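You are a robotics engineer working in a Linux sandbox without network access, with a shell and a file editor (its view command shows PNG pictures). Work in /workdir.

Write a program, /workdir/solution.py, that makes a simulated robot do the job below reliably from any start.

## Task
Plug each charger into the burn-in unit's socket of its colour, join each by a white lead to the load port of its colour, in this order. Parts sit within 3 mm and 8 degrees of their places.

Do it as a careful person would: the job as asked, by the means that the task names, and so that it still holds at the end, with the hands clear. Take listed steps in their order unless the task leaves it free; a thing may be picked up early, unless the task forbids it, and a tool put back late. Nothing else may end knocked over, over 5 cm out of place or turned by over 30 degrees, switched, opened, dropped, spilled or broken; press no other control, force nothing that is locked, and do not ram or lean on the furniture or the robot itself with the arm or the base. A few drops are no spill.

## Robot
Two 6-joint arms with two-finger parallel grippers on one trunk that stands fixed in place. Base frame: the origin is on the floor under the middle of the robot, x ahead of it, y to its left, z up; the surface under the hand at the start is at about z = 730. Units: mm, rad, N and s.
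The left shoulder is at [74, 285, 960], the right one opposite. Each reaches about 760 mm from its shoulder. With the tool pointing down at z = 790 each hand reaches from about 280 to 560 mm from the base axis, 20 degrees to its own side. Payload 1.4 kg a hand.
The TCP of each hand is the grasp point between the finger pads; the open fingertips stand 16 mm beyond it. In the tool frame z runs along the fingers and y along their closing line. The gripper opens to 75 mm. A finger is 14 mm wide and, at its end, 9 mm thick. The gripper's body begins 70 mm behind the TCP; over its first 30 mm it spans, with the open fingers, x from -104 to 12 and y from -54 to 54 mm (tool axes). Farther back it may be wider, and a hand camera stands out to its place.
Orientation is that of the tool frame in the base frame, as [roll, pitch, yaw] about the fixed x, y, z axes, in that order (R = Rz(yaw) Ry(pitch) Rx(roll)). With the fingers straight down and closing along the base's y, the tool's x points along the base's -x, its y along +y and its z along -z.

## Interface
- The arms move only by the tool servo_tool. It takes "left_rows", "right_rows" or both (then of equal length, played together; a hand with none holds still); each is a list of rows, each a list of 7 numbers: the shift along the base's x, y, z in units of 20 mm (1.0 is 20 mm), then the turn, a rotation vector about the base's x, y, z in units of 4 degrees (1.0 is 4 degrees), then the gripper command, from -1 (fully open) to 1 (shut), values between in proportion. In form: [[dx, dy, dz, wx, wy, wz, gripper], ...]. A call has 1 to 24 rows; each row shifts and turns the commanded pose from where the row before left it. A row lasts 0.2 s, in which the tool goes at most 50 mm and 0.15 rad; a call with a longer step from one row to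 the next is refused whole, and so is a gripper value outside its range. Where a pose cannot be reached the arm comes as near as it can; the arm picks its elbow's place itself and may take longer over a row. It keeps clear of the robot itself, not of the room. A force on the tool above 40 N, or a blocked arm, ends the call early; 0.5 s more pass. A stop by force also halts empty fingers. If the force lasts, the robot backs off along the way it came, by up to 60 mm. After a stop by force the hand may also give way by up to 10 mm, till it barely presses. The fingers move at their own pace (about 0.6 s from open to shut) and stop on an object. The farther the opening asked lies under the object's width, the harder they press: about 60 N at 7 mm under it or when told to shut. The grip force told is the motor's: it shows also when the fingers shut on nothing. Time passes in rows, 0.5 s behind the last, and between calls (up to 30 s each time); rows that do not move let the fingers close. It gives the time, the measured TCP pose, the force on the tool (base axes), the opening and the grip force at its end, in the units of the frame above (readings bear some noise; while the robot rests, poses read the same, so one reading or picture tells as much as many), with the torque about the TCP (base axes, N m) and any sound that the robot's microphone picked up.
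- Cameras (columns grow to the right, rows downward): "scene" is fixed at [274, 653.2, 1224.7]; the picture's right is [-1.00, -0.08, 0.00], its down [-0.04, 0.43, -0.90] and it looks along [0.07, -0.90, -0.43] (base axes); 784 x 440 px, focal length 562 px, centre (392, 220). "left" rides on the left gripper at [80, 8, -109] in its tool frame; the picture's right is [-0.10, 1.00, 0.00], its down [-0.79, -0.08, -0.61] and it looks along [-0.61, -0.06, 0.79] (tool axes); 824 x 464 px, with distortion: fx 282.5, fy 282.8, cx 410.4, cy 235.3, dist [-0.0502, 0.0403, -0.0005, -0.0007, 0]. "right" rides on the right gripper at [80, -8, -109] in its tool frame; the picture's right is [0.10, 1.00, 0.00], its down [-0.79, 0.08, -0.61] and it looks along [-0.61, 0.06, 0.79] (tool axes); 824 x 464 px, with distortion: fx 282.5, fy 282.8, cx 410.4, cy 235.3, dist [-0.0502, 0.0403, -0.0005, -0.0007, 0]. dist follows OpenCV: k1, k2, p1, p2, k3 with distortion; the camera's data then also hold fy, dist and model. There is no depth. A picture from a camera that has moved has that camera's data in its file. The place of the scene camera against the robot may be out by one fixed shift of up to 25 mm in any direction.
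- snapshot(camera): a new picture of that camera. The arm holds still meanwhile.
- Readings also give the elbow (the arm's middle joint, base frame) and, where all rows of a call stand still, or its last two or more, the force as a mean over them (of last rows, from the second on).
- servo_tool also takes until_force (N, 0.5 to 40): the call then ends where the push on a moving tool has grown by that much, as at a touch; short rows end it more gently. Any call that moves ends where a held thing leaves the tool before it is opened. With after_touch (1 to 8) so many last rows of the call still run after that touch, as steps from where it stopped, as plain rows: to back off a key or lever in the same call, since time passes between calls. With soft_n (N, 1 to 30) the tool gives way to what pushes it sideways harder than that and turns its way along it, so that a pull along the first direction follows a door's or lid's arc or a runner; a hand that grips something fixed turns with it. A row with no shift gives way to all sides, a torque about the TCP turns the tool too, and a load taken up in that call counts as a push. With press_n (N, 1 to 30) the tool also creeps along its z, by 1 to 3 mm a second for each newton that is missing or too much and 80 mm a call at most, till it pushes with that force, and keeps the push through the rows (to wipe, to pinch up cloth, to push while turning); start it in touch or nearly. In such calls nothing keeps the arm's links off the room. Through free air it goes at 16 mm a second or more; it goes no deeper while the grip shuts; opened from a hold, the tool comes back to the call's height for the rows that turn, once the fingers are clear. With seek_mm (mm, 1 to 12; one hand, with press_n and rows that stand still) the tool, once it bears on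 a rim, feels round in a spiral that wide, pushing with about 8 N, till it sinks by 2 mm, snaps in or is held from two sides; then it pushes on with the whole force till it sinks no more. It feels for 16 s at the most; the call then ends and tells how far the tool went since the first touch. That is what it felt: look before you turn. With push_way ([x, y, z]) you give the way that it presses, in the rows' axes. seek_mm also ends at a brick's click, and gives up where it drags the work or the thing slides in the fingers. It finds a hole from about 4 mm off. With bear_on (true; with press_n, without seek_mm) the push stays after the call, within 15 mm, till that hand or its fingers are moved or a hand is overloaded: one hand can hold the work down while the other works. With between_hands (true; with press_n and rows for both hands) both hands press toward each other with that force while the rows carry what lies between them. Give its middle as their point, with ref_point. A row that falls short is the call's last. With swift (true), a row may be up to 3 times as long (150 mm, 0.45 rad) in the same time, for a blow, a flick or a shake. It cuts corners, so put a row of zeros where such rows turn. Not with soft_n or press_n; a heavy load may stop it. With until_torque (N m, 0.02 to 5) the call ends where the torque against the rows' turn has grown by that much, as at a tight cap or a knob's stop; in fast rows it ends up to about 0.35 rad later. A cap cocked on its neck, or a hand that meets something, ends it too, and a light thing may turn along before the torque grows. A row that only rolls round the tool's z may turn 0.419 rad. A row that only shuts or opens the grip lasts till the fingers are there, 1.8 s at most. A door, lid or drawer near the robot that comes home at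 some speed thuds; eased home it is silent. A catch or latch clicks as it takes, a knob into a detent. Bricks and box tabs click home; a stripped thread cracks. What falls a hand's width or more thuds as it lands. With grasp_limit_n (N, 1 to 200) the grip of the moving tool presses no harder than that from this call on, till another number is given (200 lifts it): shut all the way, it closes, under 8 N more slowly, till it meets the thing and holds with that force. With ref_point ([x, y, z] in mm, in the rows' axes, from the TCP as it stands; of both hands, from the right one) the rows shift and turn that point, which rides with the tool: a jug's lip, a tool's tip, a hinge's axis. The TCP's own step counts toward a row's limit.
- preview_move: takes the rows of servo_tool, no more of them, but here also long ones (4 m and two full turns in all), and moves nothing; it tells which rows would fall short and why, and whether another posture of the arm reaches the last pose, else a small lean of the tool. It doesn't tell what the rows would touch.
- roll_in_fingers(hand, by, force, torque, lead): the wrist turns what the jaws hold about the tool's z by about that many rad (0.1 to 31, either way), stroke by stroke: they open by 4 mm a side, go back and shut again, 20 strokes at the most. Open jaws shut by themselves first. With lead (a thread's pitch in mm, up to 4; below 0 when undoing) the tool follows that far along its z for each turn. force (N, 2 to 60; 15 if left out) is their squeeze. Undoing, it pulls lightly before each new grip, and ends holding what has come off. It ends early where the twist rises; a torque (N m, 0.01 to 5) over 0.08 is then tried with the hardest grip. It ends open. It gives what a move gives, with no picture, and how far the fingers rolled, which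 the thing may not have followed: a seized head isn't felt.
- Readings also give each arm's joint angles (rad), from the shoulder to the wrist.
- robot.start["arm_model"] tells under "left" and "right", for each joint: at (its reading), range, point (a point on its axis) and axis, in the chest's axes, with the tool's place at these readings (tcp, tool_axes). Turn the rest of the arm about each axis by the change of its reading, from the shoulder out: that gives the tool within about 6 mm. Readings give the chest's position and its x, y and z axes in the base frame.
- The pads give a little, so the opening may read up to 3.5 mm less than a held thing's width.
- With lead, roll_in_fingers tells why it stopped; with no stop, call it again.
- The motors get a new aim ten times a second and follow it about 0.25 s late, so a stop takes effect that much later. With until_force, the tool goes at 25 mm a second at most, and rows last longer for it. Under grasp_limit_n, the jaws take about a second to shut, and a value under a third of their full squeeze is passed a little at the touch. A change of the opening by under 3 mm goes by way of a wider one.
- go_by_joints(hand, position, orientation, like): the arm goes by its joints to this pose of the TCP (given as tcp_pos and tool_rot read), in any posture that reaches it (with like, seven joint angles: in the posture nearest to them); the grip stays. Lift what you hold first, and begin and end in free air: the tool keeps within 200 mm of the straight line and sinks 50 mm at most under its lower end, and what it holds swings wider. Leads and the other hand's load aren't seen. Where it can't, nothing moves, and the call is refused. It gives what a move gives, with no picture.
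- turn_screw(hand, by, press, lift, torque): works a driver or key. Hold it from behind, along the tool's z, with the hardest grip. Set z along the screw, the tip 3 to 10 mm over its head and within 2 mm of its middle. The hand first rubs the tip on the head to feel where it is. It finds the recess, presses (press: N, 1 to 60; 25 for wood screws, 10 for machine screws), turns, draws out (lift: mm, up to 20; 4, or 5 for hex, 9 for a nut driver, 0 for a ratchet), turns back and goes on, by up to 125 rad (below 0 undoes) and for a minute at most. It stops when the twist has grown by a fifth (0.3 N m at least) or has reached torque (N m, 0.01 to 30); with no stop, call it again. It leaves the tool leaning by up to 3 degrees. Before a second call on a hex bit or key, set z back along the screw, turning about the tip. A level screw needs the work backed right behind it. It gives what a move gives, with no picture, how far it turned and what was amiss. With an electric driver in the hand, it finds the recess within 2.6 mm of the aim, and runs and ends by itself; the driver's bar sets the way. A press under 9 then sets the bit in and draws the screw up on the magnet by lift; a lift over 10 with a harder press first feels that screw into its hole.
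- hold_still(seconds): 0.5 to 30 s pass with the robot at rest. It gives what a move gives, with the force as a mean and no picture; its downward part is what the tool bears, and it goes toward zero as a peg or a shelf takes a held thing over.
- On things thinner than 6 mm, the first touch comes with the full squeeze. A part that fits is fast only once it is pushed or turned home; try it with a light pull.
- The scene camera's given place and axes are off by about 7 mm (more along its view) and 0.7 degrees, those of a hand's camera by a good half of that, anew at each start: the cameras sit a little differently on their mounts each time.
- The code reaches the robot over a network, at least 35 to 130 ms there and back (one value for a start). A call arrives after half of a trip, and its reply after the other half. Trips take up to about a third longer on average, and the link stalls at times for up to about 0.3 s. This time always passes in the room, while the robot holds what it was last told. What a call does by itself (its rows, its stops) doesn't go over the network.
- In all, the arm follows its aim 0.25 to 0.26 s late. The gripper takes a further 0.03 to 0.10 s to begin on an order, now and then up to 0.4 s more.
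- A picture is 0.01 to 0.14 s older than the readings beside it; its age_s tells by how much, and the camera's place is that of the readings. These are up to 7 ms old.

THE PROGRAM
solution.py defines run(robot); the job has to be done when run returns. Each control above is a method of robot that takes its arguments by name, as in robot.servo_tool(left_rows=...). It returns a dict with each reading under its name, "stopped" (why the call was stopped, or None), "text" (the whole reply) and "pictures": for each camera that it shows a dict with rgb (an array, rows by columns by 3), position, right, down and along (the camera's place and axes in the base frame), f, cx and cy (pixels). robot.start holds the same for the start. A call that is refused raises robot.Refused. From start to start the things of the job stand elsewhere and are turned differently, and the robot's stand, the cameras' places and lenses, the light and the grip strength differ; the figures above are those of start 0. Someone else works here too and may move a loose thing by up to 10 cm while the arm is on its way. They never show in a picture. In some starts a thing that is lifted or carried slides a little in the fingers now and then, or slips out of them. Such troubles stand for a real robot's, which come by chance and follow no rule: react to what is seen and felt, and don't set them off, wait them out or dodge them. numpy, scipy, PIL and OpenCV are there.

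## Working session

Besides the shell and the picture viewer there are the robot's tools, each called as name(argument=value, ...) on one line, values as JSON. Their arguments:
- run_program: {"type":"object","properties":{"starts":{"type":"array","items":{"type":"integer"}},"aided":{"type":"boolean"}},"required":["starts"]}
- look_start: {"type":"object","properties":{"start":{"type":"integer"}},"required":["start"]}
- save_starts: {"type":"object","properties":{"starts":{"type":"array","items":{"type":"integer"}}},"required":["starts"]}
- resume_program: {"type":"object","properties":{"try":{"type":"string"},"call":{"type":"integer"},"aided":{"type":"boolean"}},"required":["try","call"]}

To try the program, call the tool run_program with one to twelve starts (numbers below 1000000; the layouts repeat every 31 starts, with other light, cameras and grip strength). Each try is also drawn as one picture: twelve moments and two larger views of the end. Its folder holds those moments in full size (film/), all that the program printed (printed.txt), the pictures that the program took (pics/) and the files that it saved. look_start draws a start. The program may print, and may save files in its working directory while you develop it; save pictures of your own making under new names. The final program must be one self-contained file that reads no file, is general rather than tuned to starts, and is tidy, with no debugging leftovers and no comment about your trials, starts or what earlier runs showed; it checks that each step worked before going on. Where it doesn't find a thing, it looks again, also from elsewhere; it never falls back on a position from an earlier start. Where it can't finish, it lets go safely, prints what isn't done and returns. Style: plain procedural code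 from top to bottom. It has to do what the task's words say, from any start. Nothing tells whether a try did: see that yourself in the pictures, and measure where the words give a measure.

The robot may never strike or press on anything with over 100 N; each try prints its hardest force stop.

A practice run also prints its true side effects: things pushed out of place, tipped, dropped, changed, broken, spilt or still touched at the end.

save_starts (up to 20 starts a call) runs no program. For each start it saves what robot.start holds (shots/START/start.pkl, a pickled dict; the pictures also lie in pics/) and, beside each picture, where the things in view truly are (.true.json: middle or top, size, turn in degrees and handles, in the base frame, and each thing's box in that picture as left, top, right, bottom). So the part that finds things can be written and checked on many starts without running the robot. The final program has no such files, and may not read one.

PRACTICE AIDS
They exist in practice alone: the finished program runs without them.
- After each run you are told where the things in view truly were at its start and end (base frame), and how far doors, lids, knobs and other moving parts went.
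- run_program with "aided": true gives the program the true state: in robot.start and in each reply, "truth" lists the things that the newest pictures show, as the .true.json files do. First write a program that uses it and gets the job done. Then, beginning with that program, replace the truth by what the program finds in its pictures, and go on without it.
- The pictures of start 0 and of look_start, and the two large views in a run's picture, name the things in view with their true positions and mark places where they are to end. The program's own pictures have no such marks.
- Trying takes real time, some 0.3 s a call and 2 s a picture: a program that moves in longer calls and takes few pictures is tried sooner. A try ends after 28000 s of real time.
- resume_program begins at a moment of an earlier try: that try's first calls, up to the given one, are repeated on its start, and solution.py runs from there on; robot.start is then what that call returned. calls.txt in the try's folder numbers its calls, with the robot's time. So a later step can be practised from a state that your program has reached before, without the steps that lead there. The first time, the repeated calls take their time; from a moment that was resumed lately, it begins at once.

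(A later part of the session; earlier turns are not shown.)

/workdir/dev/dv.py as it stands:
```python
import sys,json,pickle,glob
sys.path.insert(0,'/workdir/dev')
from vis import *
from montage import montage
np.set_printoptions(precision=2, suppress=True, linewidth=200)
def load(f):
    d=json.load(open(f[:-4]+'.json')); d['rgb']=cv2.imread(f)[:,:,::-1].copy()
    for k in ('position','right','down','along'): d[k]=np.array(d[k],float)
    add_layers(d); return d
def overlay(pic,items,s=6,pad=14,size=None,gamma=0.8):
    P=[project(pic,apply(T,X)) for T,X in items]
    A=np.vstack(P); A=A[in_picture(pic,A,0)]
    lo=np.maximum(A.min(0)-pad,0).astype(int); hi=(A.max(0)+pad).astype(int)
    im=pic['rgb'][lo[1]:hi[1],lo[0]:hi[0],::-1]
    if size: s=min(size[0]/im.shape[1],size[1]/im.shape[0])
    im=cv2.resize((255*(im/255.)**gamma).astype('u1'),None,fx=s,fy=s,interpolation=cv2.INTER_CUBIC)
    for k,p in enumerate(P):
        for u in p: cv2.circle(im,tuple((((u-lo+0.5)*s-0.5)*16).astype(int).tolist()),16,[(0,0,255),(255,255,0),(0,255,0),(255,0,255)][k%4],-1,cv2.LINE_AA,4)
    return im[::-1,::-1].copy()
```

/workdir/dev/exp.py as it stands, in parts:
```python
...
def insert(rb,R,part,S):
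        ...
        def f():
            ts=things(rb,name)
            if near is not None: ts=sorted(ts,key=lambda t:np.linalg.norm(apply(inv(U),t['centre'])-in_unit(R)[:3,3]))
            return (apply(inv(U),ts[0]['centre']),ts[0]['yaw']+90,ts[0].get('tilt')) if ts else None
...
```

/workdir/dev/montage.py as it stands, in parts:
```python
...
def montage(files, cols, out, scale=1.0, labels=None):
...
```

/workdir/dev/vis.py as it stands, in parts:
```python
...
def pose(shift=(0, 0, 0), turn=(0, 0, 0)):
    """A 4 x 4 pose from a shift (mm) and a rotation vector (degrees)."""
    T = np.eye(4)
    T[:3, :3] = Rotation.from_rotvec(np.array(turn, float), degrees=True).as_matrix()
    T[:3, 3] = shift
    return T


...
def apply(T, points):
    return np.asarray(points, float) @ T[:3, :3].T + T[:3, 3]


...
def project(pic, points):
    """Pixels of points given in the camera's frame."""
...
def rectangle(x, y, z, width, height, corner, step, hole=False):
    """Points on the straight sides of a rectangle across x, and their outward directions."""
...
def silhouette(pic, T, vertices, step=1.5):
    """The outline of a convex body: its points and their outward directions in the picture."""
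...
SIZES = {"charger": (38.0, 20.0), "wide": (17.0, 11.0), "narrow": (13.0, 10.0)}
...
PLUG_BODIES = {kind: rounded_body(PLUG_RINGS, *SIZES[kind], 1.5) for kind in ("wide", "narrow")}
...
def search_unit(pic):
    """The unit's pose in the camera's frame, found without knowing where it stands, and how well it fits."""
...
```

View /workdir/start0/pics/000_scene.png

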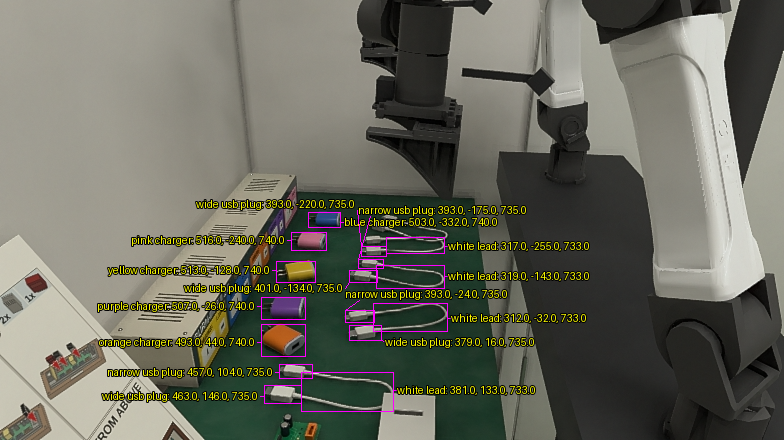

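```bash
cd /workdir; cat dev/kin.py dev/montage.py; ls runs/012_start0 runs/012_start0/pics | head -100; cat runs/012_start1/out.txt | cut -c1-260 | tail -70
```

```text
import numpy as np, pickle
from scipy.spatial.transform import Rotation as Rot
class Arm:
    def __init__(s,m,chest=(0,0,960)):
        idx=[0,1,3,4,5,6]
        s.at=np.array(m['at'])[idx]; s.rng=np.array(m['range'])[idx]
        s.pt=np.array(m['point'])[idx]+chest; s.ax=np.array(m['axis'])[idx]
        s.ax/=np.linalg.norm(s.ax,axis=1)[:,None]
        s.tcp=np.array(m['tcp'])+chest; s.R=np.array(m['tool_axes']).T
    def fk(s,q):
        R=np.eye(3); t=np.zeros(3); P=[];A=[]
        for i in range(6):
            P.append(R@s.pt[i]+t); A.append(R@s.ax[i])
            Ri=Rot.from_rotvec(s.ax[i]*(q[i]-s.at[i])).as_matrix()
            t=t+R@(s.pt[i]-Ri@s.pt[i]); R=R@Ri
        p=R@s.tcp+t
        P=np.array(P);A=np.array(A)
        J=np.vstack([np.cross(A,p-P).T,A.T])
        return p,R@s.R,J,P
    def ik(s,p,R,q=None):
        q=s.at.copy() if q is None else q.copy()
        for it in range(100):
            p0,R0,J,_=s.fk(q)
            e=np.r_[p-p0,200*Rot.from_matrix(R@R0.T).as_rotvec()]
            J=J.copy();J[3:]*=200
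            dq=np.linalg.solve(J.T@J+100*np.eye(6),J.T@e)
            dq*=min(1,0.3/np.abs(dq).max())
            q=np.clip(q+dq,s.rng[:,0],s.rng[:,1])
            if np.abs(dq).max()<1e-5: break
        return q,np.linalg.norm(e)
import sys, cv2, numpy as np
def montage(files, cols, out, scale=1.0, labels=None):
    ims=[cv2.imread(f) if isinstance(f,str) else f for f in files]
    ims=[cv2.resize(i,None,fx=scale,fy=scale,interpolation=cv2.INTER_AREA if scale<1 else cv2.INTER_CUBIC) for i in ims]
    h=max(i.shape[0] for i in ims); w=max(i.shape[1] for i in ims)
    rows=(len(ims)+cols-1)//cols
    M=np.zeros((rows*h,cols*w,3),np.uint8)
    for k,i in enumerate(ims):
        r,c=divmod(k,cols); M[r*h:r*h+i.shape[0],c*w:c*w+i.shape[1]]=i
        if labels: cv2.putText(M,str(labels[k]),(c*w+4,r*h+16),cv2.FONT_HERSHEY_SIMPLEX,0.5,(0,255,255),1)
    cv2.imwrite(out,M)
if __name__=='__main__':
    out=sys.argv[1]; cols=int(sys.argv[2]); scale=float(sys.argv[3]); fs=sys.argv[4:]
    montage(fs,cols,out,scale,[ '/'.join(f.split('/')[-3:]) for f in fs])
runs/012_start0:
calls.txt
film
film.png
log.pkl
out.txt
pics
printed.txt
rec.pkl
s1.pkl
s2.pkl
solution.py

runs/012_start0/pics:
000_left.json
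000_left.png
000_right.json
000_right.png
000_scene.json
000_scene.png
004_right.json
004_right.png
018_right.json
018_right.png
020_right.json
020_right.png
022_right.json
022_right.png
025_right.json
025_right.png
027_right.json
027_right.png
030_right.json
030_right.png
033_right.json
033_right.png
035_right.json
035_right.png
038_right.json
038_right.png
040_right.json
040_right.png
042_right.json
042_right.png
045_right.json
045_right.png
047_right.json
047_right.png
049_right.json
049_right.png
052_right.json
052_right.png
054_right.json
054_right.png
056_right.json
056_right.png
059_right.json
059_right.png
061_right.json
061_right.png
064_right.json
064_right.png
068_right.json
068_right.png
070_right.json
070_right.png
073_right.json
073_right.png
075_right.json
075_right.png
077_right.json
077_right.png
081_right.json
081_right.png
083_right.json
083_right.png
085_right.json
085_right.png
088_right.json
088_right.png
090_right.json
090_right.png
093_right.json
093_right.png
095_right.json
095_right.png
098_right.json
098_right.png
100_right.json
100_right.png
103_right.json
103_right.png
105_right.json
105_right.png
108_right.json
108_right.png
110_right.json
110_right.png
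113_right.json
113_right.png
13 part 0.76 0.71 [-75.85   7.64   9.35   0.03  -1.03   3.84] tool off [-1.96 -0.04  0.17 -0.47 -0.07  0.27] [ 0.3 -0.4  1.9] (array([-87.2,   7. ,  10. ]), 3.0, 90)
37.0 
16  q 0.69 0.79 held [ 1.28 -0.1  -1.13  0.42 -0.49  0.11] TIP [-57.02  10.    35.8    0.26  -0.41   3.69] F [-1.   0.7 -1.8] -0.03 (array([-84.2,   8. ,  36. ]), 3.0, 90) 
18  q 0.64 0.84 held [ 1.27  0.01 -1.14 -0.29 -0.42  0.25] TIP [-24.33   5.33  11.66  -0.29   0.54   1.08] F [-2.1 -0.4  1. ] 0.0 (array([-51.2,   5. ,  39. ]), 1.0, 90) 
20  q 0.85 0.83 held [ 1.71 -0.13 -1.26 -0.02 -0.46  0.09] TIP [-5.82 -1.04  0.14  0.18  0.2  -0.73] F [-1.7 -0.3  1.1] 0.03 (array([-33.2,  -1. ,  27. ]), -1.0, 90) 
22 peck q 0.86 0.83 held [ 1.45 -0.13 -1.23 -0.03 -0.39  0.05] TIP [-0.87 -0.04  0.47  0.42 -0.19 -0.64] F [-2.8  0.5 -3.5] 0.22 (array([-28.2,   0. ,  27. ]), -1.0, 90) 
24 peck q 0.85 0.83 held [ 1.66 -0.16 -1.25  0.08 -0.45 -0.05] TIP [ 0.4  -0.01  0.52  0.37  0.09 -0.71] F [-3.6 -1.7 -2.5] 0.18 (array([-27.2,   1. ,  27. ]), -1.0, 90) 
26 peck q 0.87 0.83 held [ 1.58 -0.21 -1.35  0.17 -0.25 -0.07] TIP [-0.    0.04  0.46  0.44 -0.04 -0.71] F [-2.6  0.6 -4. ] 0.36 (array([-27.2,   1. ,  27. ]), -1.0, 90) 
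28 peck q 0.86 0.84 held [ 1.84 -0.17 -1.38  0.22 -0.33 -0.05] TIP [-2.42  1.84 -0.88  0.64  0.48 -0.46] F [-4.3  0.4  0.5] 0.08 (array([-30.2,   2. ,  26. ]), -1.0, 89) 
30 peck q 0.88 0.82 held [ 1.98 -0.18 -1.41  0.22 -0.32 -0.12] TIP [-0.77 -0.26  0.51  0.73  0.24 -0.58] F [-2.5  1.8 -2.2] 0.16 (array([-29.2,   0. ,  27. ]), -1.0, 90) 
32 peck q 0.88 0.83 held [ 1.94 -0.2  -1.45  0.19 -0.28 -0.14] TIP [-0.13  0.07  0.4   0.67  0.18 -0.72] F [-2.2 -1.5 -2.7] 0.2 (array([-28.2,   1. ,  27. ]), -1.0, 90) 
34 peck q 0.86 0.85 held [ 2.14 -0.21 -1.48  0.16 -0.31 -0.17] TIP [ 1.21 -0.12  0.4   0.66  0.35 -0.79] F [-2.5 -0.9 -2. ] 0.19 (array([-27.2,   1. ,  27. ]), -1.0, 90) 
36 peck q 0.87 0.82 held [ 2.12 -0.2  -1.49  0.14 -0.28 -0.12] TIP [-2.08 -1.34 -1.8   0.21  0.84 -0.65] F [-6.2  0.1 -0.6] 0.06 (array([-30.2,  -1. ,  25. ]), -1.0, 89) 
38 peck q 0.88 0.83 held [ 1.81 -0.2  -1.44  0.25 -0.23 -0.16] TIP [-1.2   0.25  0.67  0.64  0.57 -0.63] F [-3.5 -0.6 -0.9] 0.2 (array([-29.2,   1. ,  28. ]), -1.0, 89) 
40 peck q 0.88 0.84 held [ 2.03 -0.23 -1.5   0.18 -0.23 -0.21] TIP [ 1.75 -0.09  0.39  0.54  0.1  -0.95] F [-4.  -0.7  0.3] 0.11 (array([-26.2,   1. ,  27. ]), -1.0, 90) 
42 push 7 q 0.87 0.83 held [ 2.09 -0.23 -1.52  0.18 -0.23 -0.14] TIP [ 3.69 -0.09  0.45  0.03  0.11 -0.52] F [-5.8 -0.1 -1.8] 0.23 (array([-24.2,   0. ,  27. ]), -1.0, 90) 
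44 push 10 q 0.89 0.83 held [ 1.85 -0.26 -1.53  0.19 -0.12 -0.17] TIP [ 6.77 -0.13  0.48  0.24 -0.15 -0.68] F [-7.9 -1.4 -3.1] 0.37 (array([-21.2,   0. ,  27. ]), -1.0, 90) 
46 push 10 q 0.90 0.83 held [ 1.8  -0.22 -1.54  0.18 -0.05 -0.1 ] TIP [ 7.86 -0.11  0.46  0.11  0.23 -0.36] F [-11.1  -1.9  -0.9] 0.19 (array([-20.2,   0. ,  27. ]), -1.0, 90) 
48 push 13 q 0.87 0.84 held [ 2.08 -0.22 -1.6   0.14 -0.08 -0.15] TIP [ 9.07 -0.11  0.42  0.07  0.18 -0.42] F [-16.4  -0.6  -1.9] 0.25 (array([-19.2,   0. ,  27. ]), -1.0, 90) 
50 push 16 q 0.92 0.83 held [ 1.72 -0.25 -1.58  0.15  0.03 -0.18] TIP [11.39 -0.19  0.53 -0.05  0.06 -0.54] F [-16.   -1.4  -6. ] 0.39 (array([-16.2,   0. ,  27. ]), -1.0, 90) 
52 push 16 q 0.90 0.82 held [ 1.7  -0.25 -1.63  0.25  0.1  -0.17] TIP [12.73 -0.14  0.46  0.04  0.3  -0.56] F [-15.5  -2.   -4.6] 0.42 (array([-15.2,   0. ,  27. ]), -1.0, 90) heard: snap
54 push 19 q 0.89 0.82 held [ 2.1  -0.22 -1.66  0.05 -0.03 -0.18] TIP [13.88 -0.12  0.49 -0.36  0.27 -0.24] F [-23.5  -2.   -4. ] 0.3 (array([-14.2,   0. ,  27. ]), 0.0, 90) 
56 push 22 q 0.91 0.83 held [ 1.94 -0.24 -1.57  0.19 -0.1  -0.22] TIP [13.74 -0.19  0.39 -0.29  0.64 -0.11] F [-2.9  0.2  1.2] -0.17 (array([-14.2,   0. ,  27. ]), 0.0, 90) stops so far: 1| stopped in row 4 (right hand): the arm was blocked; the commanded pose
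58 relax q 0.89 0.83 held [ 1.5  -0.27 -1.53  0.36 -0.   -0.14] TIP [13.32 -0.19  0.4   0.21  0.16  0.04] F [-2.3  2.   1.7] -0.03 (array([-14.2,   0. ,  27. ]), 0.0, 90) stops so far: 1
60 relax q 0.91 0.82 held [ 1.7  -0.26 -1.55  0.25 -0.03 -0.16] TIP [13.47 -0.18  0.41  0.25 -0.2   0.03] F [1.3 2.  0.4] 0.08 (array([-14.2,   0. ,  27. ]), 0.0, 91) stops so far: 1
stops so far: 1
63 (array([-14.2,   0. ,  27. ]), 0.0, 91)
charger 0.8622333466694617 [-0.84 -0.    0.16  0.19 -0.28  0.09]
66 part 0.88 0.84 [-193.06   -2.15    5.45    0.12   -0.1     5.31] tool off [14.77 -0.13 55.84  0.03 -0.67 -0.5 ] [ 1.5  0.5 -1.2] (array([-205.2,   -3. ,    5. ]), 5.0, 90)
68 part 0.62 0.80 [-195.38   -2.14    5.33    0.14   -0.15    6.45] tool off [16.93 -2.24 40.71  0.07 -1.52 -2.08] [-0.1  0.2  1.4] (array([-205.2,   -3. ,    5. ]), 5.0, 90)
70 part 0.67 0.80 [-195.1    -2.19    5.18    0.12   -0.22    6.05] tool off [16.97 -2.37 40.63  0.07 -1.54 -2.09] [-1.1  0.   1.6] (array([-205.2,   -3. ,    5. ]), 5.0, 90)
72 part 0.67 0.80 [-195.24   -2.3     5.18    0.12   -0.21    6.02] tool off [16.97 -2.49 40.58  0.07 -1.54 -2.08] [-1.4 -0.6  1.6] (array([-205.2,   -3. ,    5. ]), 5.0, 90)
74 part 0.63 0.79 [-195.32   -2.12    5.22    0.15   -0.22    6.41] tool off [16.96 -2.43 40.41  0.07 -1.59 -2.12] [-1.2  0.1  2.1] (array([-205.2,   -3. ,    5. ]), 5.0, 90)
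0.0 stops so far: 1
77  q 0.02 0.89 held [-18.31  -0.12 -39.82  -0.     1.66  -0.  ] TIP [-182.42   -0.59   34.33    0.65   -0.25    4.41] F [ 0.9 -0.3 -1.9] -0.01 (array([-205.2,   -3. ,    5. ]), 5.0, 90) stops so far: 1
79  q 0.18 0.92 held [-18.29  -1.2  -40.18   0.     1.53   0.01] TIP [-4.31  4.31 52.83  0.59 -2.18 -2.3 ] F [-1.   0.  -0.5] -0.06 (array([-148.2,   88. ,    5. ]), -21.0, 90) stops so far: 1
81  q 0.04 0.92 held [-18.29  -1.36 -40.21   0.     1.53   0.02] TIP [11.84  0.13 41.05  0.21 -1.32 -2.44] F [-1.9 -0.9 -0.1] 0.03 (array([-148.2,   88. ,    5. ]), -21.0, 90) stops so far: 1
83 peck q 0.10 0.92 held [-18.29  -1.77 -40.4   -0.     1.45   0.02] TIP [21.69  7.58 13.32  2.45 -6.15 -2.56] F [ 1.4  0.  -0.1] 0.02 (array([-148.2,   88. ,    5. ]), -21.0, 90) stops so far: 1
85 push 7 q 0.04 0.90 held [-18.28  -1.78 -40.26  -0.     1.43   0.02] TIP [64.38  8.24 60.54  2.92 -9.37 -3.5 ] F [-0.6 -0.3 -1.4] 0.07 (array([-148.2,   88. ,    5. ]), -21.0, 90) stops so far: 1
87 push 7 q 0.05 0.92 held [-18.25  -1.8  -39.97  -0.     1.52   0.02] TIP [63.58  8.72 59.75  2.52 -8.17 -2.53] F [-0.1 -0.2 -1.3] 0.03 (array([-148.2,   88. ,    5. ]), -21.0, 90) stops so far: 1
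89 push 10 q 0.09 1.00 held [-18.28  -1.45 -40.19  -0.     1.43   0.02] TIP [ 81.97  12.11  72.74   3.17 -12.58  -3.35] F [ 2.8  0.4 -0.6] 0.07 (array([-148.2,   88. ,    5. ]), -21.0, 90) stops so far: 1
91 push 10 q 0.21 0.99 held [-18.45  -1.13 -42.49   0.     1.3    0.01] TIP [ 76.76  11.32  70.42   3.3  -12.61  -3.09] F [ 2.   0.2 -1. ] 0.02 (array([-148.2,   88. ,    5. ]), -21.0, 90) stops so far: 1
93 push 13 q 0.01 0.97 held [-18.45  -1.09 -42.54   0.     1.28   0.01] TIP [ 93.81  14.08  82.14   4.29 -15.22  -3.71] F [ 1.9  1.3 -1.5] 0.05 (array([-148.2,   88. ,    5. ]), -21.0, 90) stops so far: 1
95 push 13 q 0.02 0.95 held [-18.44  -1.08 -42.37   0.     1.34   0.01] TIP [ 89.18  14.83  81.27   4.62 -14.53  -3.77] F [ 2.5  0.5 -0.4] 0.05 (array([-148.2,   88. ,    5. ]), -21.0, 90) stops so far: 1
97 relax q 0.14 0.78 held [-18.44  -0.31 -42.42   0.01   1.34   0.01] TIP [113.27 -11.11  42.94   1.13  -2.55  -1.84] F [ 1.7  0.4 -1.5] -0.03 (array([-148.2,   88. ,    5. ]), -21.0, 90) stops so far: 1
99 relax q 0.00 1.00 held [-18.44  -0.31 -42.44   0.01   1.34   0.01] TIP [134.46   1.67  44.63   0.93  -2.57  -1.44] F [-3.4 -1.3 -0.1] 0.0 (array([-148.2,   88. ,    5. ]), -21.0, 90) stops so far: 1
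stops so far: 1
102 (array([-148.2,   88. ,    5. ]), -21.0, 90)
[('narrow usb plug', [358.0, 57.0, 735.0], -66.0, 90), ('narrow usb plug', [355.0, -113.0, 735.0], -111.0, 90), ('narrow usb plug', [317.0, -207.0, 735.0], -85.0, 90)]
106 part 1.00 0.94 [-189.34  -43.85    4.94    0.02   -0.04    5.59] tool off [17.99 -1.51 97.13  0.96 -0.21 -3.88] [2.3 0.7 0.2] (array([-203.2,  -45. ,    5. ]), 5.0, 90)
108 part 0.85 0.91 [-188.8   -43.8     4.92    0.01   -0.08    5.49] tool off [16.4  -1.33 75.9   0.71 -1.01 -3.14] [0.1 1.2 0.9] (array([-203.2,  -45. ,    5. ]), 5.0, 90)
110 part 0.82 0.89 [-188.81  -43.85    4.92    0.02   -0.11    5.34] tool off [16.18 -1.49 75.62  0.69 -0.99 -3.1 ] [-0.4 -0.9  1.4] (array([-203.2,  -45. ,    5. ]), 5.0, 90)
112 part 0.88 0.89 [-188.61  -43.84    4.9     0.01   -0.09    5.43] tool off [16.97 -1.31 69.14  0.6  -1.08 -2.99] [-0.1  0.7  1.7] (array([-203.2,  -45. ,    5. ]), 5.0, 90)
114 part 0.87 0.89 [-189.2   -44.01    4.89    0.01   -0.14    5.44] tool off [18.09 -1.85 68.33  0.68 -1.63 -3.05] [-1.4 -0.1  1.4] (array([-203.2,  -45. ,    5. ]), 5.0, 90)
0.0 stops so far: 1
117  q 0.01 0.94 held [-20.77  -0.22 -68.03   0.     1.72   0.  ] TIP [-178.92  -42.84   33.09    1.11   -0.5     2.29] F [-0.5 -0.4 -1.9] -0.03 (array([-203.2,  -45. ,    5. ]), 5.0, 90) stops so far: 1
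119  q 0.32 1.00 held [-20.81  -0.04 -68.32  -0.01   1.59   0.  ] TIP [-3.59  5.69 80.16  1.06 -3.38 -2.9 ] F [-2.2  0.1 -0.1] -0.03 (array([-165.2,   49. ,    5. ]), -21.0, 90) stops so far: 1
121  q 0.02 0.06 held [-20.79  -0.   -68.03  -0.01   1.61   0.  ] TIP [18.59  1.91 73.1   0.8  -2.65 -2.92] F [-2.3 -0.3  0.3] -0.04 (array([-165.2,   49. ,    5. ]), -21.0, 90) stops so far: 1
123 peck q 0.16 0.86 held [-20.66   0.25 -66.62  -0.01   2.14   0.  ] TIP [21.18  5.22 15.7   1.85 -5.13 -2.94] F [-1.1  1.  -0.1] 0.03 (array([-165.2,   49. ,    5. ]), -21.0, 90) stops so far: 1
125 push 7 q 0.00 0.00 held [-20.65   0.25 -66.61  -0.01   2.14   0.  ] TIP [ 69.55   7.64  96.69   2.97 -10.04  -3.23] F [-0.4 -0.7 -1.1] 0.02 (array([-165.2,   49. ,    5. ]), -21.0, 90) stops so far: 1
127 push 7 q 0.00 0.00 held [-20.65   0.25 -66.61  -0.01   2.14   0.  ] TIP [65.3  10.46 93.92  2.69 -9.32 -2.61] F [2.1 0.6 0. ] 0.03 (array([-165.2,   49. ,    5. ]), -21.0, 90) stops so far: 1
129 push 10 q 0.00 0.00 held [-20.65   0.25 -66.61  -0.01   2.14   0.  ] TIP [ 84.03  10.07 109.43   3.74 -13.1   -2.7 ] F [ 2.3  1.1 -0.6] 0.01 (array([-165.2,   49. ,    5. ]), -21.0, 90) stops so far: 1
131 push 10 q 0.00 0.00 held [-20.65   0.25 -66.61  -0.01   2.14   0.  ] TIP [ 79.44  11.2  104.83   3.18 -12.49  -2.86] F [ 0.4 -0.2 -0.3] 0.02 (array([-165.2,   49. ,    5. ]), -21.0, 90) stops so far: 1
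133 push 13 q 0.00 0.00 held [-20.65   0.25 -66.61  -0.01   2.14   0.  ] TIP [ 94.58  11.26 119.3    4.08 -15.8   -3.32] F [ 0.8  0.6 -0.8] 0.04 (array([-165.2,   49. ,    5. ]), -21.0, 90) stops so far: 1
135 push 13 q 0.00 0.00 held [-20.65   0.25 -66.61  -0.01   2.14   0.  ] TIP [147.97   8.27 123.07   3.95 -15.94  -4.51] F [ 1.5 -0.4  0.1] 0.04 (array([-165.2,   49. ,    5. ]), -21.0, 90) stops so far: 2, the hardest at 40 N| stopped in row 4 (right hand): t
137 push 13 q 0.00 0.00 held [-20.65   0.25 -66.61  -0.01   2.14   0.  ] TIP [147.36   5.45 122.01   3.05 -15.34  -5.13] F [1.8 1.3 2.1] 0.04 (array([-165.2,   49. ,    5. ]), -21.0, 90) stops so far: 3, the hardest at 46 N| stopped in row 3 (right hand): the 
139 relax q 0.00 0.00 held [-20.65   0.25 -66.61  -0.01   2.14   0.  ] TIP [144.23   3.59 115.12   2.36 -13.45  -5.07] F [1.7 0.2 0.9] -0.02 (array([-165.2,   49. ,    5. ]), -21.0, 90) stops so far: 4, the hardest at 47 N| stopped in row 3 (right hand): the f
141 relax q 0.00 0.00 held [-20.65   0.25 -66.61  -0.01   2.14   0.  ] TIP [135.22   4.87  83.54   1.39  -8.46  -3.65] F [ 1.   1.  -0.1] -0.01 (array([-165.2,   49. ,    5. ]), -21.0, 90) stops so far: 5, the hardest at 48 N| stopped in row 3 (right hand): th
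stops so far: 5, the hardest at 48 N
144 (array([-165.2,   49. ,    5. ]), -21.0, 90)
```

View /workdir/dev/m.png

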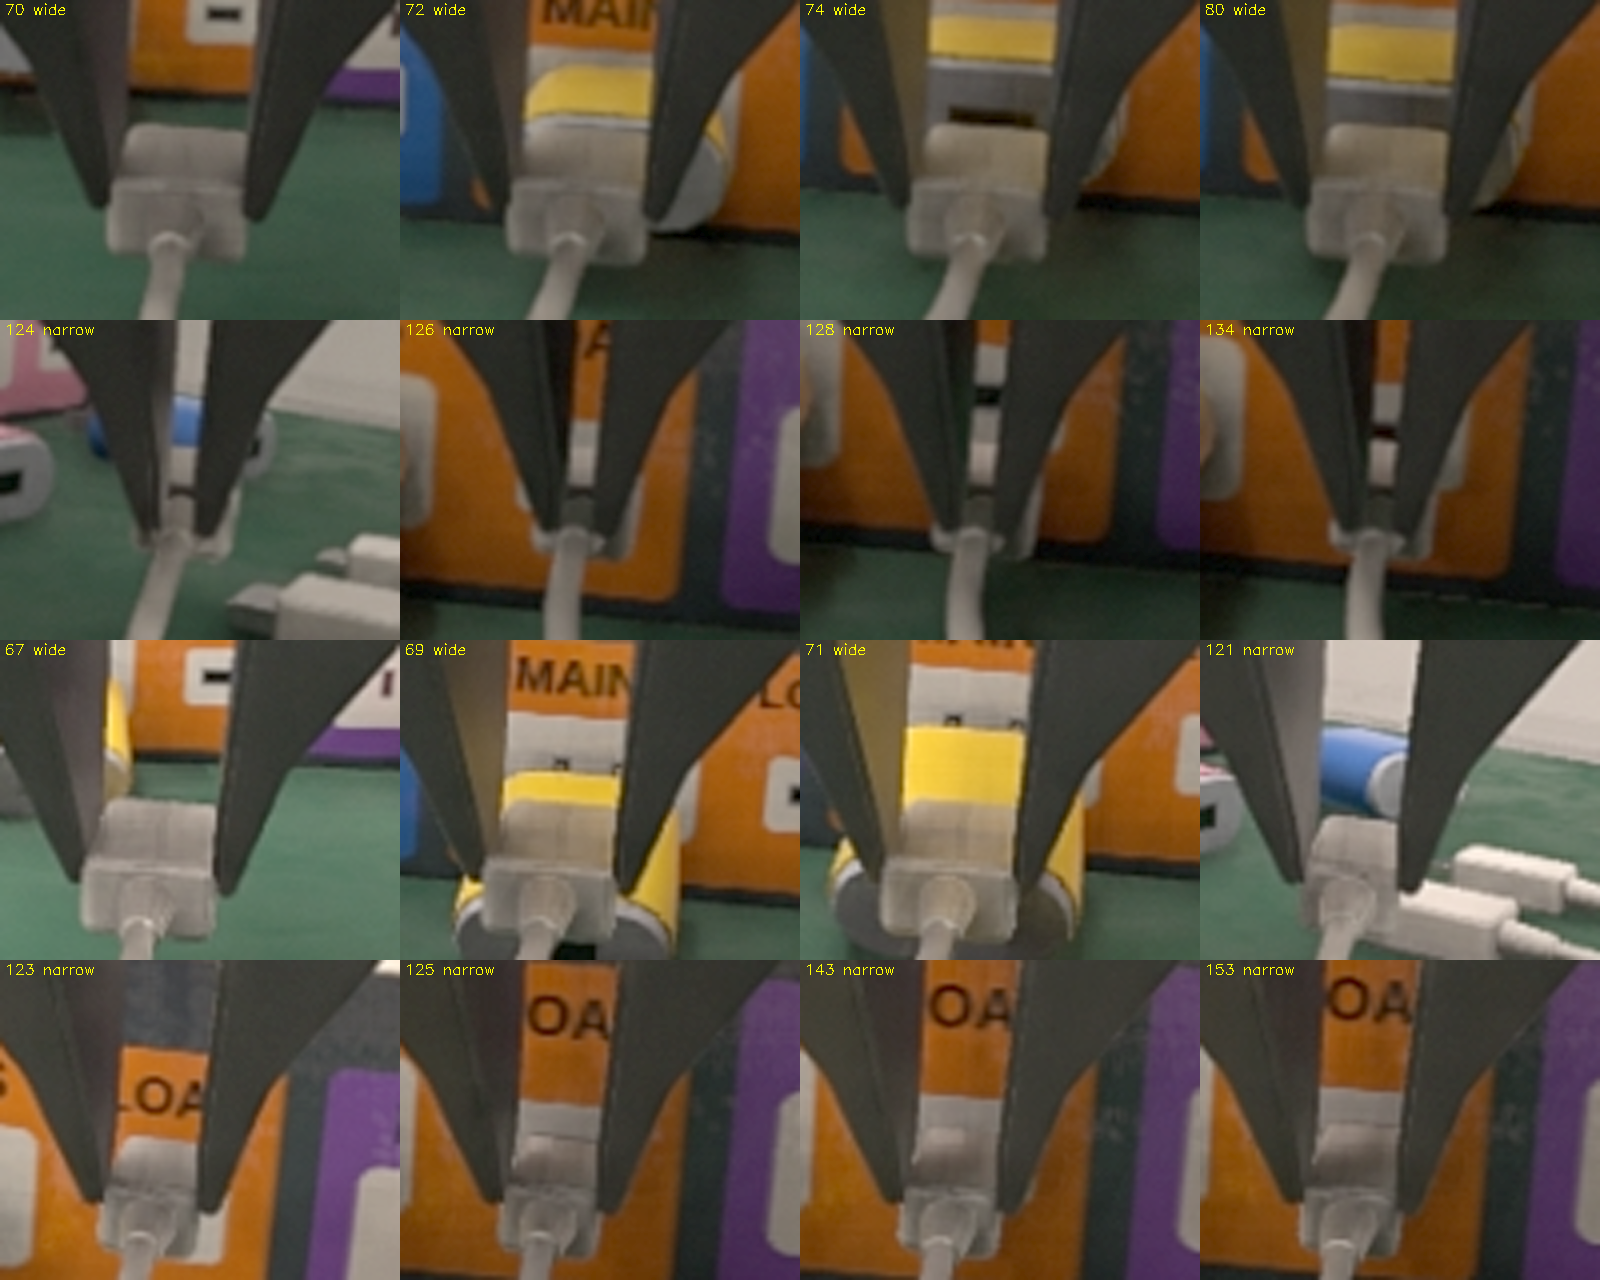

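```bash
cd /workdir; cat dev/t5.py; cut -c1-230 runs/012_start6/out.txt | sed -n '28,200p' | head -60
```

```text
import sys; sys.path.insert(0,'dev')
from dv import *
R=pickle.load(open('runs/012_start0/rec.pkl','rb'))+pickle.load(open('runs/012_start6/rec.pkl','rb'))
R=[r for r in R if r['kind']!='charger']
sel=[R[i] for i in (0,1,2,5,19,20,21,24)]+[r for r in R[44:] if r['tag']==''][:6]+[R[-8],R[-3]]
ims=[]
for r in sel:
    im=r['pic']['rgb'][::-1,::-1,::-1]
    c=cv2.resize(im[205:285,368:468],None,fx=4,fy=4,interpolation=cv2.INTER_CUBIC)
    c=(255*(c/255.)**0.7).astype('u1')
    cv2.putText(c,'%d %s'%(r['n'],r['kind']),(4,14),0,0.5,(0,255,255),1); ims.append(c)
montage(ims,4,'dev/m.png')
charger 0.038461538461538464 [-0.19 -0.03 -0.5   0.03 -0.82  0.02]
58 part 0.87 0.84 [-161.17  -13.51    5.34   -0.04    0.07  -12.09] tool off [ 0.69  5.67 51.78  0.73 -0.12  0.61] [ 1.   0.8 -1.7] (array([-171.6,  -11.6,    5. ]), -12.0, 90)
60 part 0.86 0.73 [-160.53  -13.56    5.31    0.01    0.03  -11.56] tool off [-2.89  1.67 26.83 -0.05  0.59  0.  ] [0.2 0.3 1.2] (array([-171.6,  -11.6,    5. ]), -12.0, 90)
62 part 0.46 0.65 [-167.26  -11.66    5.26    0.05    0.07   -8.12] tool off [-1.81  1.35  6.45  0.36 -0.23 -0.14] [-1.   0.6  1.3] (array([-171.6,  -11.6,    5. ]), -12.0, 90)
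64 part 0.30 0.64 [-168.91  -11.51    5.25    0.02    0.1    -7.43] tool off [-1.19 -1.28  0.47 -0.07 -0.07 -0.47] [-0.6 -0.2  0.2] (array([-171.6,  -11.6,    5. ]), -12.0, 90)
15.6 
67  q 0.63 0.78 held [ 0.69 -0.21 -2.69 -0.    0.5   0.  ] TIP [-150.18  -15.51   29.94    0.22    0.53  -11.93] F [-0.6 -0.2 -1.7] -0.04 (array([-169.6,  -11.6,   32. ]), -11.0, 91) 
69  q 0.41 0.88 held [ 0.69 -0.05 -2.11 -0.01  0.34  0.  ] TIP [-27.42  -0.57  13.53  -0.11   0.36  -0.49] F [-1.8 -1.4  0.3] 0.0 (array([-91.6,  -0.6,  37. ]), 0.0, 92) 
71  q 0.57 0.86 held [ 0.69 -0.22 -2.38  0.   -0.11  0.  ] TIP [-8.02 -1.39  0.03 -0.25 -0.04 -0.66] F [-2.3  0.2  0.3] 0.02 (array([-72.6,  -1.6,  24. ]), 0.0, 92) 
73 peck q 0.58 0.84 held [ 0.69 -0.23 -2.27  0.01 -0.47  0.  ] TIP [-5.76  2.94 -1.42 -0.    0.67  0.02] F [-12.8  -1.2   7.9] -0.04 (array([-70.6,   2.4,  23. ]), 0.0, 92) 
75 peck q 0.57 0.84 held [ 0.68 -0.22 -2.1   0.01 -0.97  0.  ] TIP [-5.62  1.78 -1.16  0.35  0.39  0.2 ] F [-9.9  1.   2.7] 0.01 (array([-69.6,   1.4,  23. ]), 0.0, 92) 
77 peck q 0.58 0.86 held [ 0.68 -0.25 -2.06  0.02 -1.26  0.  ] TIP [-5.58 -2.88 -0.92 -0.28  0.15  0.11] F [-4.9  0.2  0.7] 0.15 (array([-69.6,  -3.6,  23. ]), 0.0, 92) 
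79 peck q 0.58 0.85 held [ 0.68 -0.22 -2.03  0.02 -1.48  0.  ] TIP [-5.57 -0.34 -0.39 -0.22 -0.01  0.19] F [-6.4 -0.1  0.4] 0.15 (array([-69.6,  -0.6,  24. ]), 0.0, 92) 
81 peck q 0.60 0.85 held [ 0.68 -0.25 -1.94  0.04 -1.66  0.  ] TIP [-5.63 -1.32  0.46 -0.29 -0.3   0.16] F [-5.8 -0.2  0.6] 0.16 (array([-69.6,  -1.6,  24. ]), 0.0, 92) 
83 peck q 0.59 0.85 held [ 0.68 -0.22 -1.95  0.04 -1.65  0.  ] TIP [-5.45  0.48 -0.3  -0.43 -0.26  0.11] F [-9.8 -1.3  0.4] 0.04 (array([-69.6,   0.4,  24. ]), 0.0, 92) 
85 peck q 0.60 0.86 held [ 0.69 -0.23 -1.91  0.05 -1.71  0.  ] TIP [-5.59 -0.3   0.46 -0.29 -0.38 -0.11] F [-6.3 -0.5  0. ] 0.13 (array([-69.6,  -0.6,  25. ]), 0.0, 92) 
87 peck q 0.60 0.85 held [ 0.69 -0.23 -1.95  0.06 -1.72 -0.  ] TIP [-5.53 -0.47  0.02 -0.23 -0.32 -0.02] F [-5.2  1.1 -1.1] 0.11 (array([-69.6,  -0.6,  24. ]), 0.0, 92) 
89 peck q 0.60 0.85 held [ 0.7  -0.24 -1.96  0.07 -1.75 -0.  ] TIP [-5.52  0.17  0.32 -0.18 -0.3   0.13] F [-5.1  0.2 -0.4] 0.15 (array([-69.6,   0.4,  24. ]), 0.0, 92) 
91 peck q 0.60 0.85 held [ 0.7  -0.23 -1.92  0.07 -1.86 -0.  ] TIP [-5.49  0.74 -0.14 -0.24 -0.46  0.21] F [-7.3 -0.3  0.4] 0.09 (array([-69.6,   0.4,  24. ]), 0.0, 92) 
93 peck q 0.59 0.86 held [ 0.71 -0.25 -1.99  0.08 -1.9  -0.  ] TIP [-5.64 -1.21  0.44 -0.28 -0.58 -0.02] F [-5.3 -0.3  0.2] 0.13 (array([-69.6,  -1.6,  25. ]), 0.0, 92) 
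95 peck q 0.60 0.86 held [ 0.72 -0.23 -2.01  0.09 -1.93 -0.  ] TIP [-5.48  0.68 -0.64 -0.18 -0.56  0.09] F [-5.4  0.3  1.5] 0.12 (array([-69.6,   0.4,  24. ]), 0.0, 92) 
97 peck q 0.57 0.86 held [ 0.73 -0.24 -2.09  0.1  -1.95 -0.  ] TIP [-5.62 -0.94  0.36 -0.3  -0.74 -0.12] F [-4.3  0.2 -0.2] 0.13 (array([-69.6,  -1.6,  25. ]), 0.0, 92) 
99 peck q 0.60 0.85 held [ 0.73 -0.23 -2.    0.1  -2.06 -0.01] TIP [-5.46 -0.11 -0.25 -0.17 -0.56  0.05] F [-6.6  0.2 -0.6] 0.15 (array([-69.6,  -0.6,  24. ]), 0.0, 92) 
101 peck q 0.59 0.85 held [ 0.75 -0.24 -2.02  0.11 -1.97 -0.01] TIP [-5.45  0.55 -0.91 -0.12 -0.59  0.17] F [-6.7 -0.4  1.5] 0.15 (array([-69.6,   0.4,  23. ]), 0.0, 92) 
103 peck q 0.61 0.85 held [ 0.76 -0.24 -1.96  0.12 -1.79 -0.01] TIP [-5.55 -1.94 -0.08 -0.51 -0.35 -0.13] F [-7.2 -1.9 -0.1] 0.09 (array([-69.6,  -2.6,  24. ]), 0.0, 91) 

106 (array([-73.6,   0.4,  18. ]), -22.0, 105)
[('narrow usb plug', [443.0, 102.0, 735.0], -82.0, 90), ('narrow usb plug', [407.0, -34.0, 735.0], -86.0, 90), ('narrow usb plug', [402.0, -170.0, 735.0], -155.0, 90)]
110 part 0.86 0.71 [-162.43  -69.45    4.95    0.07   -0.04  -65.09] tool off [-0.86 -1.77 53.62 -0.1   1.65 -0.14] [-1.6 -2.4  0.3] (array([-167.6,  -58.6,    5. ]), -65.0, 90)
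112 part 0.78 0.57 [-163.05  -68.71    4.89    0.14   -0.08  -64.71] tool off [ 0.25 -2.41 24.61 -1.04  0.75 -0.12] [-0.6 -0.8  0.3] (array([-167.6,  -58.6,    5. ]), -65.0, 90)
114 part 0.41 0.50 [-167.79  -59.27    4.82    0.15   -0.1   -61.44] tool off [-1.02 -2.49  4.73 -0.13  0.41  0.11] [0.4 0.6 0.2] (array([-167.6,  -58.6,    5. ]), -65.0, 90)
116 part 0.40 0.51 [-170.34  -55.51    4.86    0.17   -0.07  -65.32] tool off [-0.65 -1.93  0.28 -0.17  0.23  0.35] [-0.1 -0.9  1.3] (array([-167.6,  -58.6,    5. ]), -65.0, 90)
118 part 0.37 0.51 [-170.03  -54.19    4.87    0.15   -0.12  -60.28] tool off [-2.2   2.27  1.07  0.13  0.28  0.11] [ 0.  -1.4  0.9] (array([-167.6,  -58.6,    5. ]), -65.0, 90)
11.6 
121  q 0.37 0.66 held [ 1.99 -0.3  -3.38 -0.   -0.38  0.  ] TIP [-160.22  -75.08   26.8    -0.05   -0.06  -64.64] F [-0.1  0.  -2.3] -0.02 (array([-166.6,  -58.6,   29. ]), -64.0, 92) 
123  q 0.41 0.87 held [ 1.97 -0.05 -3.75  0.   -0.69 -0.  ] TIP [-28.05  -1.26  17.95  -1.23   1.5    0.69] F [-2.1  0.1  0.6] 0.02 (array([-46.6, -49.6,  44. ]), 1.0, 90) 
125  q 0.52 0.85 held [ 1.96  0.07 -3.93  0.01 -1.11 -0.  ] TIP [-7.19 -0.82  0.6  -0.42  0.02 -0.27] F [-3.1 -1.   1.4] -0.01 (array([-25.6, -49.6,  27. ]), 0.0, 91) 
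127 peck q 0.49 0.84 held [ 1.97  0.08 -3.84  0.01 -1.4  -0.  ] TIP [-1.63  0.94  0.57 -0.31 -0.31 -0.16] F [-6.7 -0.2  4.1] 0.02 (array([-19.6, -47.6,  27. ]), 0.0, 91) 
129 peck q 0.35 0.84 held [ 1.98  0.12 -3.87  0.01 -1.51  0.  ] TIP [-1.78  1.   -0.23 -0.24 -0.16 -0.12] F [-6.9 -1.4  3.5] 0.05 (array([-19.6, -47.6,  26. ]), 0.0, 92) 
131 peck q 0.42 0.83 held [ 1.98  0.05 -2.76  0.01 -1.34  0.  ] TIP [-1.68 -0.67 -0.58 -0.09 -0.25 -0.17] F [-7.8 -2.1  0.8] 0.05 (array([-19.6, -49.6,  25. ]), 0.0, 95) 
133 peck q 0.36 0.84 held [ 1.98  0.02 -2.63  0.01 -1.51  0.01] TIP [-2.55  0.08 -0.84 -0.15 -0.15 -0.13] F [-3.5  0.1 -0.8] 0.15 (array([-20.6, -48.6,  25. ]), 0.0, 96) 
135 peck q 0.46 0.84 held [ 1.97 -0.   -2.29  0.01 -2.05  0.01] TIP [-3.94 -0.95 -0.26 -0.26 -0.45 -0.14] F [-2.3  0.7 -3.1] 0.16 (array([-21.6, -49.6,  25. ]), 0.0, 95) 
137 peck q 0.38 0.84 held [ 1.97 -0.02 -2.81  0.01 -2.3   0.01] TIP [-2.39  1.73  2.   -0.06 -1.    0.15] F [-5.1 -0.3  0.9] 0.12 (array([-20.6, -46.6,  28. ]), 1.0, 96) 
139 peck q 0.46 0.83 held [ 1.96  0.01 -2.39  0.01 -2.48  0.01] TIP [-1.82 -0.94  0.17 -0.13 -1.12 -0.08] F [-6.7 -1.4  0.6] 0.1 (array([-19.6, -49.6,  25. ]), 0.0, 95) 
141 peck q 0.45 0.84 held [ 1.95  0.01 -2.36  0.01 -2.63  0.01] TIP [-1.97  0.43  0.21 -0.1  -1.23  0.08] F [-5.5  0.1  0. ] 0.09 (array([-19.6, -48.6,  25. ]), 1.0, 94) 
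143 peck q 0.44 0.84 held [ 1.95  0.01 -2.32  0.01 -2.76  0.01] TIP [-1.9  -0.09  0.3  -0.03 -1.38  0.  ] F [-6.  -1.5 -0.3] 0.09 (array([-19.6, -48.6,  25. ]), 0.0, 95) 
145 peck q 0.49 0.83 held [ 1.94 -0.01 -2.07  0.01 -3.13  0.02] TIP [-2.21 -0.63 -0.13 -0.16 -1.68 -0.1 ] F [-4.8 -1.1 -2.1] 0.12 (array([-20.6, -48.6,  25. ]), 0.0, 96) 
147 peck q 0.45 0.83 held [ 1.93 -0.02 -2.02  0.01 -3.4   0.02] TIP [-2.07 -0.5  -0.04 -0.14 -1.94 -0.09] F [-5.3 -1.3 -0.1] 0.11 (array([-19.6, -48.6,  25. ]), 0.0, 96) 
149 peck q 0.47 0.83 held [ 1.9  -0.03 -1.69  0.01 -3.77  0.02] TIP [-1.8  -0.37 -0.44 -0.08 -2.35 -0.04] F [-6.8 -1.7 -0.4] 0.04 (array([-19.6, -48.6,  24. ]), 0.0, 97) 
151 peck q 0.47 0.84 held [ 1.89 -0.06 -1.71  0.01 -4.01  0.02] TIP [-2.56  0.54  0.12 -0.29 -2.36 -0.08] F [-4.8 -0.7 -1.6] 0.1 (array([-20.6, -47.6,  25. ]), 0.0, 96) 
153 peck q 0.50 0.83 held [ 1.89 -0.06 -1.74  0.01 -4.25  0.02] TIP [-2.44 -0.61  0.09 -0.12 -2.77 -0.17] F [-5.  -0.7 -1. ] 0.13 (array([-20.6, -48.6,  25. ]), 0.0, 96) 
155 peck q 0.38 0.83 held [ 1.9  -0.05 -1.92  0.01 -4.4   0.02] TIP [-2.17  0.27 -1.12 -0.14 -3.15 -0.13] F [-5.6 -1.5 -1.1] 0.12 (array([-19.6, -48.6,  24. ]), 0.0, 98) 
157 peck q 0.52 0.83 held [ 1.88 -0.08 -1.67  0.01 -4.61  0.02] TIP [-2.32 -0.43  0.18  0.05 -3.25 -0.08] F [-5.  -0.8 -2.5] 0.1 (array([-20.6, -48.6,  25. ]), 0.0, 96) 

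160 (array([-19.6, -52.6,  22. ]), 11.0, 104)
```

```bash
cd /workdir; ls runs/012_start6/pics | grep png | tr '\n' ' '; cat > dev/t6.py <<'E'
import sys; sys.path.insert(0,'dev')
from dv import *
ims=[]
def go(run,ns,kind,P):
  for n in ns:
    pic=load('runs/%s/pics/%03d_right.png'%(run,n))
    U,q=search_unit(pic)
    if U is None: print(n,'no unit'); continue
    T=U@P
    X,N=silhouette(pic,T,PLUG_BODIES[kind],2.5)
    R=rectangle(-25,0,0,*SIZES[kind],1.5,1.5)[0]
    c=project(pic,apply(T,[(-12,0,0)]))[0].astype(int)
    im=pic['rgb'][c[1]-35:c[1]+35,c[0]-40:c[0]+40,::-1]; s=5
    im=cv2.resize((255*(im/255.)**0.75).astype('u1'),None,fx=s,fy=s,interpolation=cv2.INTER_CUBIC)
    for Y,col in ((X,(0,0,255)),(R,(255,255,0))):
      for u in project(pic,apply(T,Y)): cv2.circle(im,tuple((((u-c+(40,35)+0.5)*s-0.5)*16).astype(int).tolist()),20,col,-1,cv2.LINE_AA,4)
    im=im[::-1,::-1].copy(); cv2.putText(im,'%d q%.2f'%(n,q),(4,14),0,0.5,(0,255,255),1); ims.append(im)
import os
fs=sorted(int(f[:3]) for f in os.listdir('runs/012_start6/pics') if f.endswith('right.png'))
print(fs)
def near(n): return min(fs,key=lambda f:abs(f-n-int(sys.argv[1])))
go('012_start6',[near(n) for n in (58,60,62,64)],'wide',pose((-160.2,-13.7,5.5),(0,0,-12)))
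go('012_start6',[near(n) for n in (110,112,114,116)],'narrow',pose((-162.4,-69.6,5),(0,0,-65)))
montage(ims,4,'dev/m.png')
E
python dev/t6.py 12; sed -n '55,68p' runs/012_start6/calls.txt
```

```text
000_left.png 000_right.png 000_scene.png 003_right.png 006_right.png 008_right.png 010_right.png 013_right.png 015_right.png 018_right.png 021_right.png 023_right.png 026_right.png 028_right.png 031_right.png 033_right.png 036_right.png 038_right.png 041_right.png 043_right.png 046_right.png 048_right.png 051_right.png 053_right.png 056_right.png 058_right.png 061_right.png 063_right.png 067_right.png 070_right.png 073_right.png 075_right.png 078_right.png 081_right.png 083_right.png 086_right.png 088_right.png 091_right.png 093_right.png 096_right.png 098_right.png 101_right.png 103_right.png 106_right.png 108_right.png 111_right.png 113_right.png 115_right.png 118_right.png 120_right.png 123_right.png 125_right.png 128_right.png 131_right.png 133_right.png 135_right.png 137_right.png 140_right.png 142_right.png 145_right.png 147_right.png 150_right.png 152_right.png 154_right.png 157_right.png 159_right.png 161_right.png 164_right.png 166_right.png 168_right.png 171_right.png 173_right.png 175_right.png 177_right.png 180_right.png 182_right.png 184_right.png 186_right.png 190_right.png 192_right.png [0, 3, 6, 8, 10, 13, 15, 18, 21, 23, 26, 28, 31, 33, 36, 38, 41, 43, 46, 48, 51, 53, 56, 58, 61, 63, 67, 70, 73, 75, 78, 81, 83, 86, 88, 91, 93, 96, 98, 101, 103, 106, 108, 111, 113, 115, 118, 120, 123, 125, 128, 131, 133, 135, 137, 140, 142, 145, 147, 150, 152, 154, 157, 159, 161, 164, 166, 168, 171, 173, 175, 177, 180, 182, 184, 186, 190, 192]
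55 84.3 s snapshot
56 85.9 s servo_tool
57 87.5 s servo_tool
58 87.6 s snapshot
59 89.5 s servo_tool
60 89.6 s snapshot
61 91.2 s servo_tool
62 91.3 s snapshot
63 92.8 s servo_tool
64 92.9 s snapshot
65 94.4 s servo_tool
66 95.4 s servo_tool
67 95.5 s snapshot
68 97.3 s servo_toolTraceback (most recent call last):
  File "/workdir/dev/t6.py", line 23, in <module>
    go('012_start6',[near(n) for n in (110,112,114,116)],'narrow',pose((-162.4,-69.6,5),(0,0,-65)))
    ~~^^^^^^^^^^^^^^^^^^^^^^^^^^^^^^^^^^^^^^^^^^^^^^^^^^^^^^^^^^^^^^^^^^^^^^^^^^^^^^^^^^^^^^^^^^^^^
  File "/workdir/dev/t6.py", line 14, in go
    im=cv2.resize((255*(im/255.)**0.75).astype('u1'),None,fx=s,fy=s,interpolation=cv2.INTER_CUBIC)
cv2.error: OpenCV(4.12.0) /io/opencv/modules/imgproc/src/resize.cpp:4208: error: (-215:Assertion failed) !ssize.empty() in function 'resize'
```

```bash
cd /workdir; cat >> dev/dv.py <<'E'
import os
def pics_of(run):
    """call number -> picture file"""
    calls=[int(l.split()[0]) for l in open('/workdir/runs/%s/calls.txt'%run) if 'snapshot' in l]
    fs=sorted((f for f in os.listdir('/workdir/runs/%s/pics'%run) if f.endswith('.png') and not f.startswith('000_')),key=lambda f:int(f.split('_')[0]))
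    return {c:'/workdir/runs/%s/pics/%s'%(run,f) for c,f in zip(calls[-len(fs):],fs)}
def crop(pic,c,half=(40,35),s=5,marks=(),label='',gamma=0.75):
    c=np.round(c).astype(int); lo=c-half
    M=np.float32([[s,0,(0.5-lo[0])*s-0.5],[0,s,(0.5-lo[1])*s-0.5]])
    im=cv2.warpAffine((255*(pic['rgb'][:,:,::-1]/255.)**gamma).astype('u1'),M,(2*half[0]*s,2*half[1]*s),flags=cv2.INTER_CUBIC)
    for k,p in enumerate(marks):
        for u in p: cv2.circle(im,tuple((((u-lo+0.5)*s-0.5)*16).astype(int).tolist()),18,[(0,0,255),(255,255,0),(0,255,0),(255,0,255)][k%4],-1,cv2.LINE_AA,4)
    im=im[::-1,::-1].copy(); cv2.putText(im,label,(4,14),0,0.5,(0,255,255),1); return im
E
cat > dev/t6.py <<'E'
import sys; sys.path.insert(0,'dev')
from dv import *
ims=[]
def go(run,ns,kind,P):
  F=pics_of(run)
  for n in ns:
    pic=load(F[n])
    U,q=search_unit(pic)
    if U is None: print(n,'no unit'); continue
    T=U@P
    X,N=silhouette(pic,T,PLUG_BODIES[kind],4)
    R=rectangle(-25,0,0,*SIZES[kind],1.5,2.5)[0]
    ims.append(crop(pic,project(pic,apply(T,[(-12,0,0)]))[0],marks=[project(pic,apply(T,Y)) for Y in (X,R)],label='%d %.2f'%(n,q)))
go('012_start6',(58,60,62,64),'wide',pose((-160.2,-13.7,5.5),(0,0,-12)))
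go('012_start6',(110,112,114,116),'narrow',pose((-162.4,-69.6,5),(0,0,-65)))
montage(ims,4,'dev/m.png')
E
python dev/t6.py
```

```text
110 no unit
112 no unit
114 no unit
116 no unit
```

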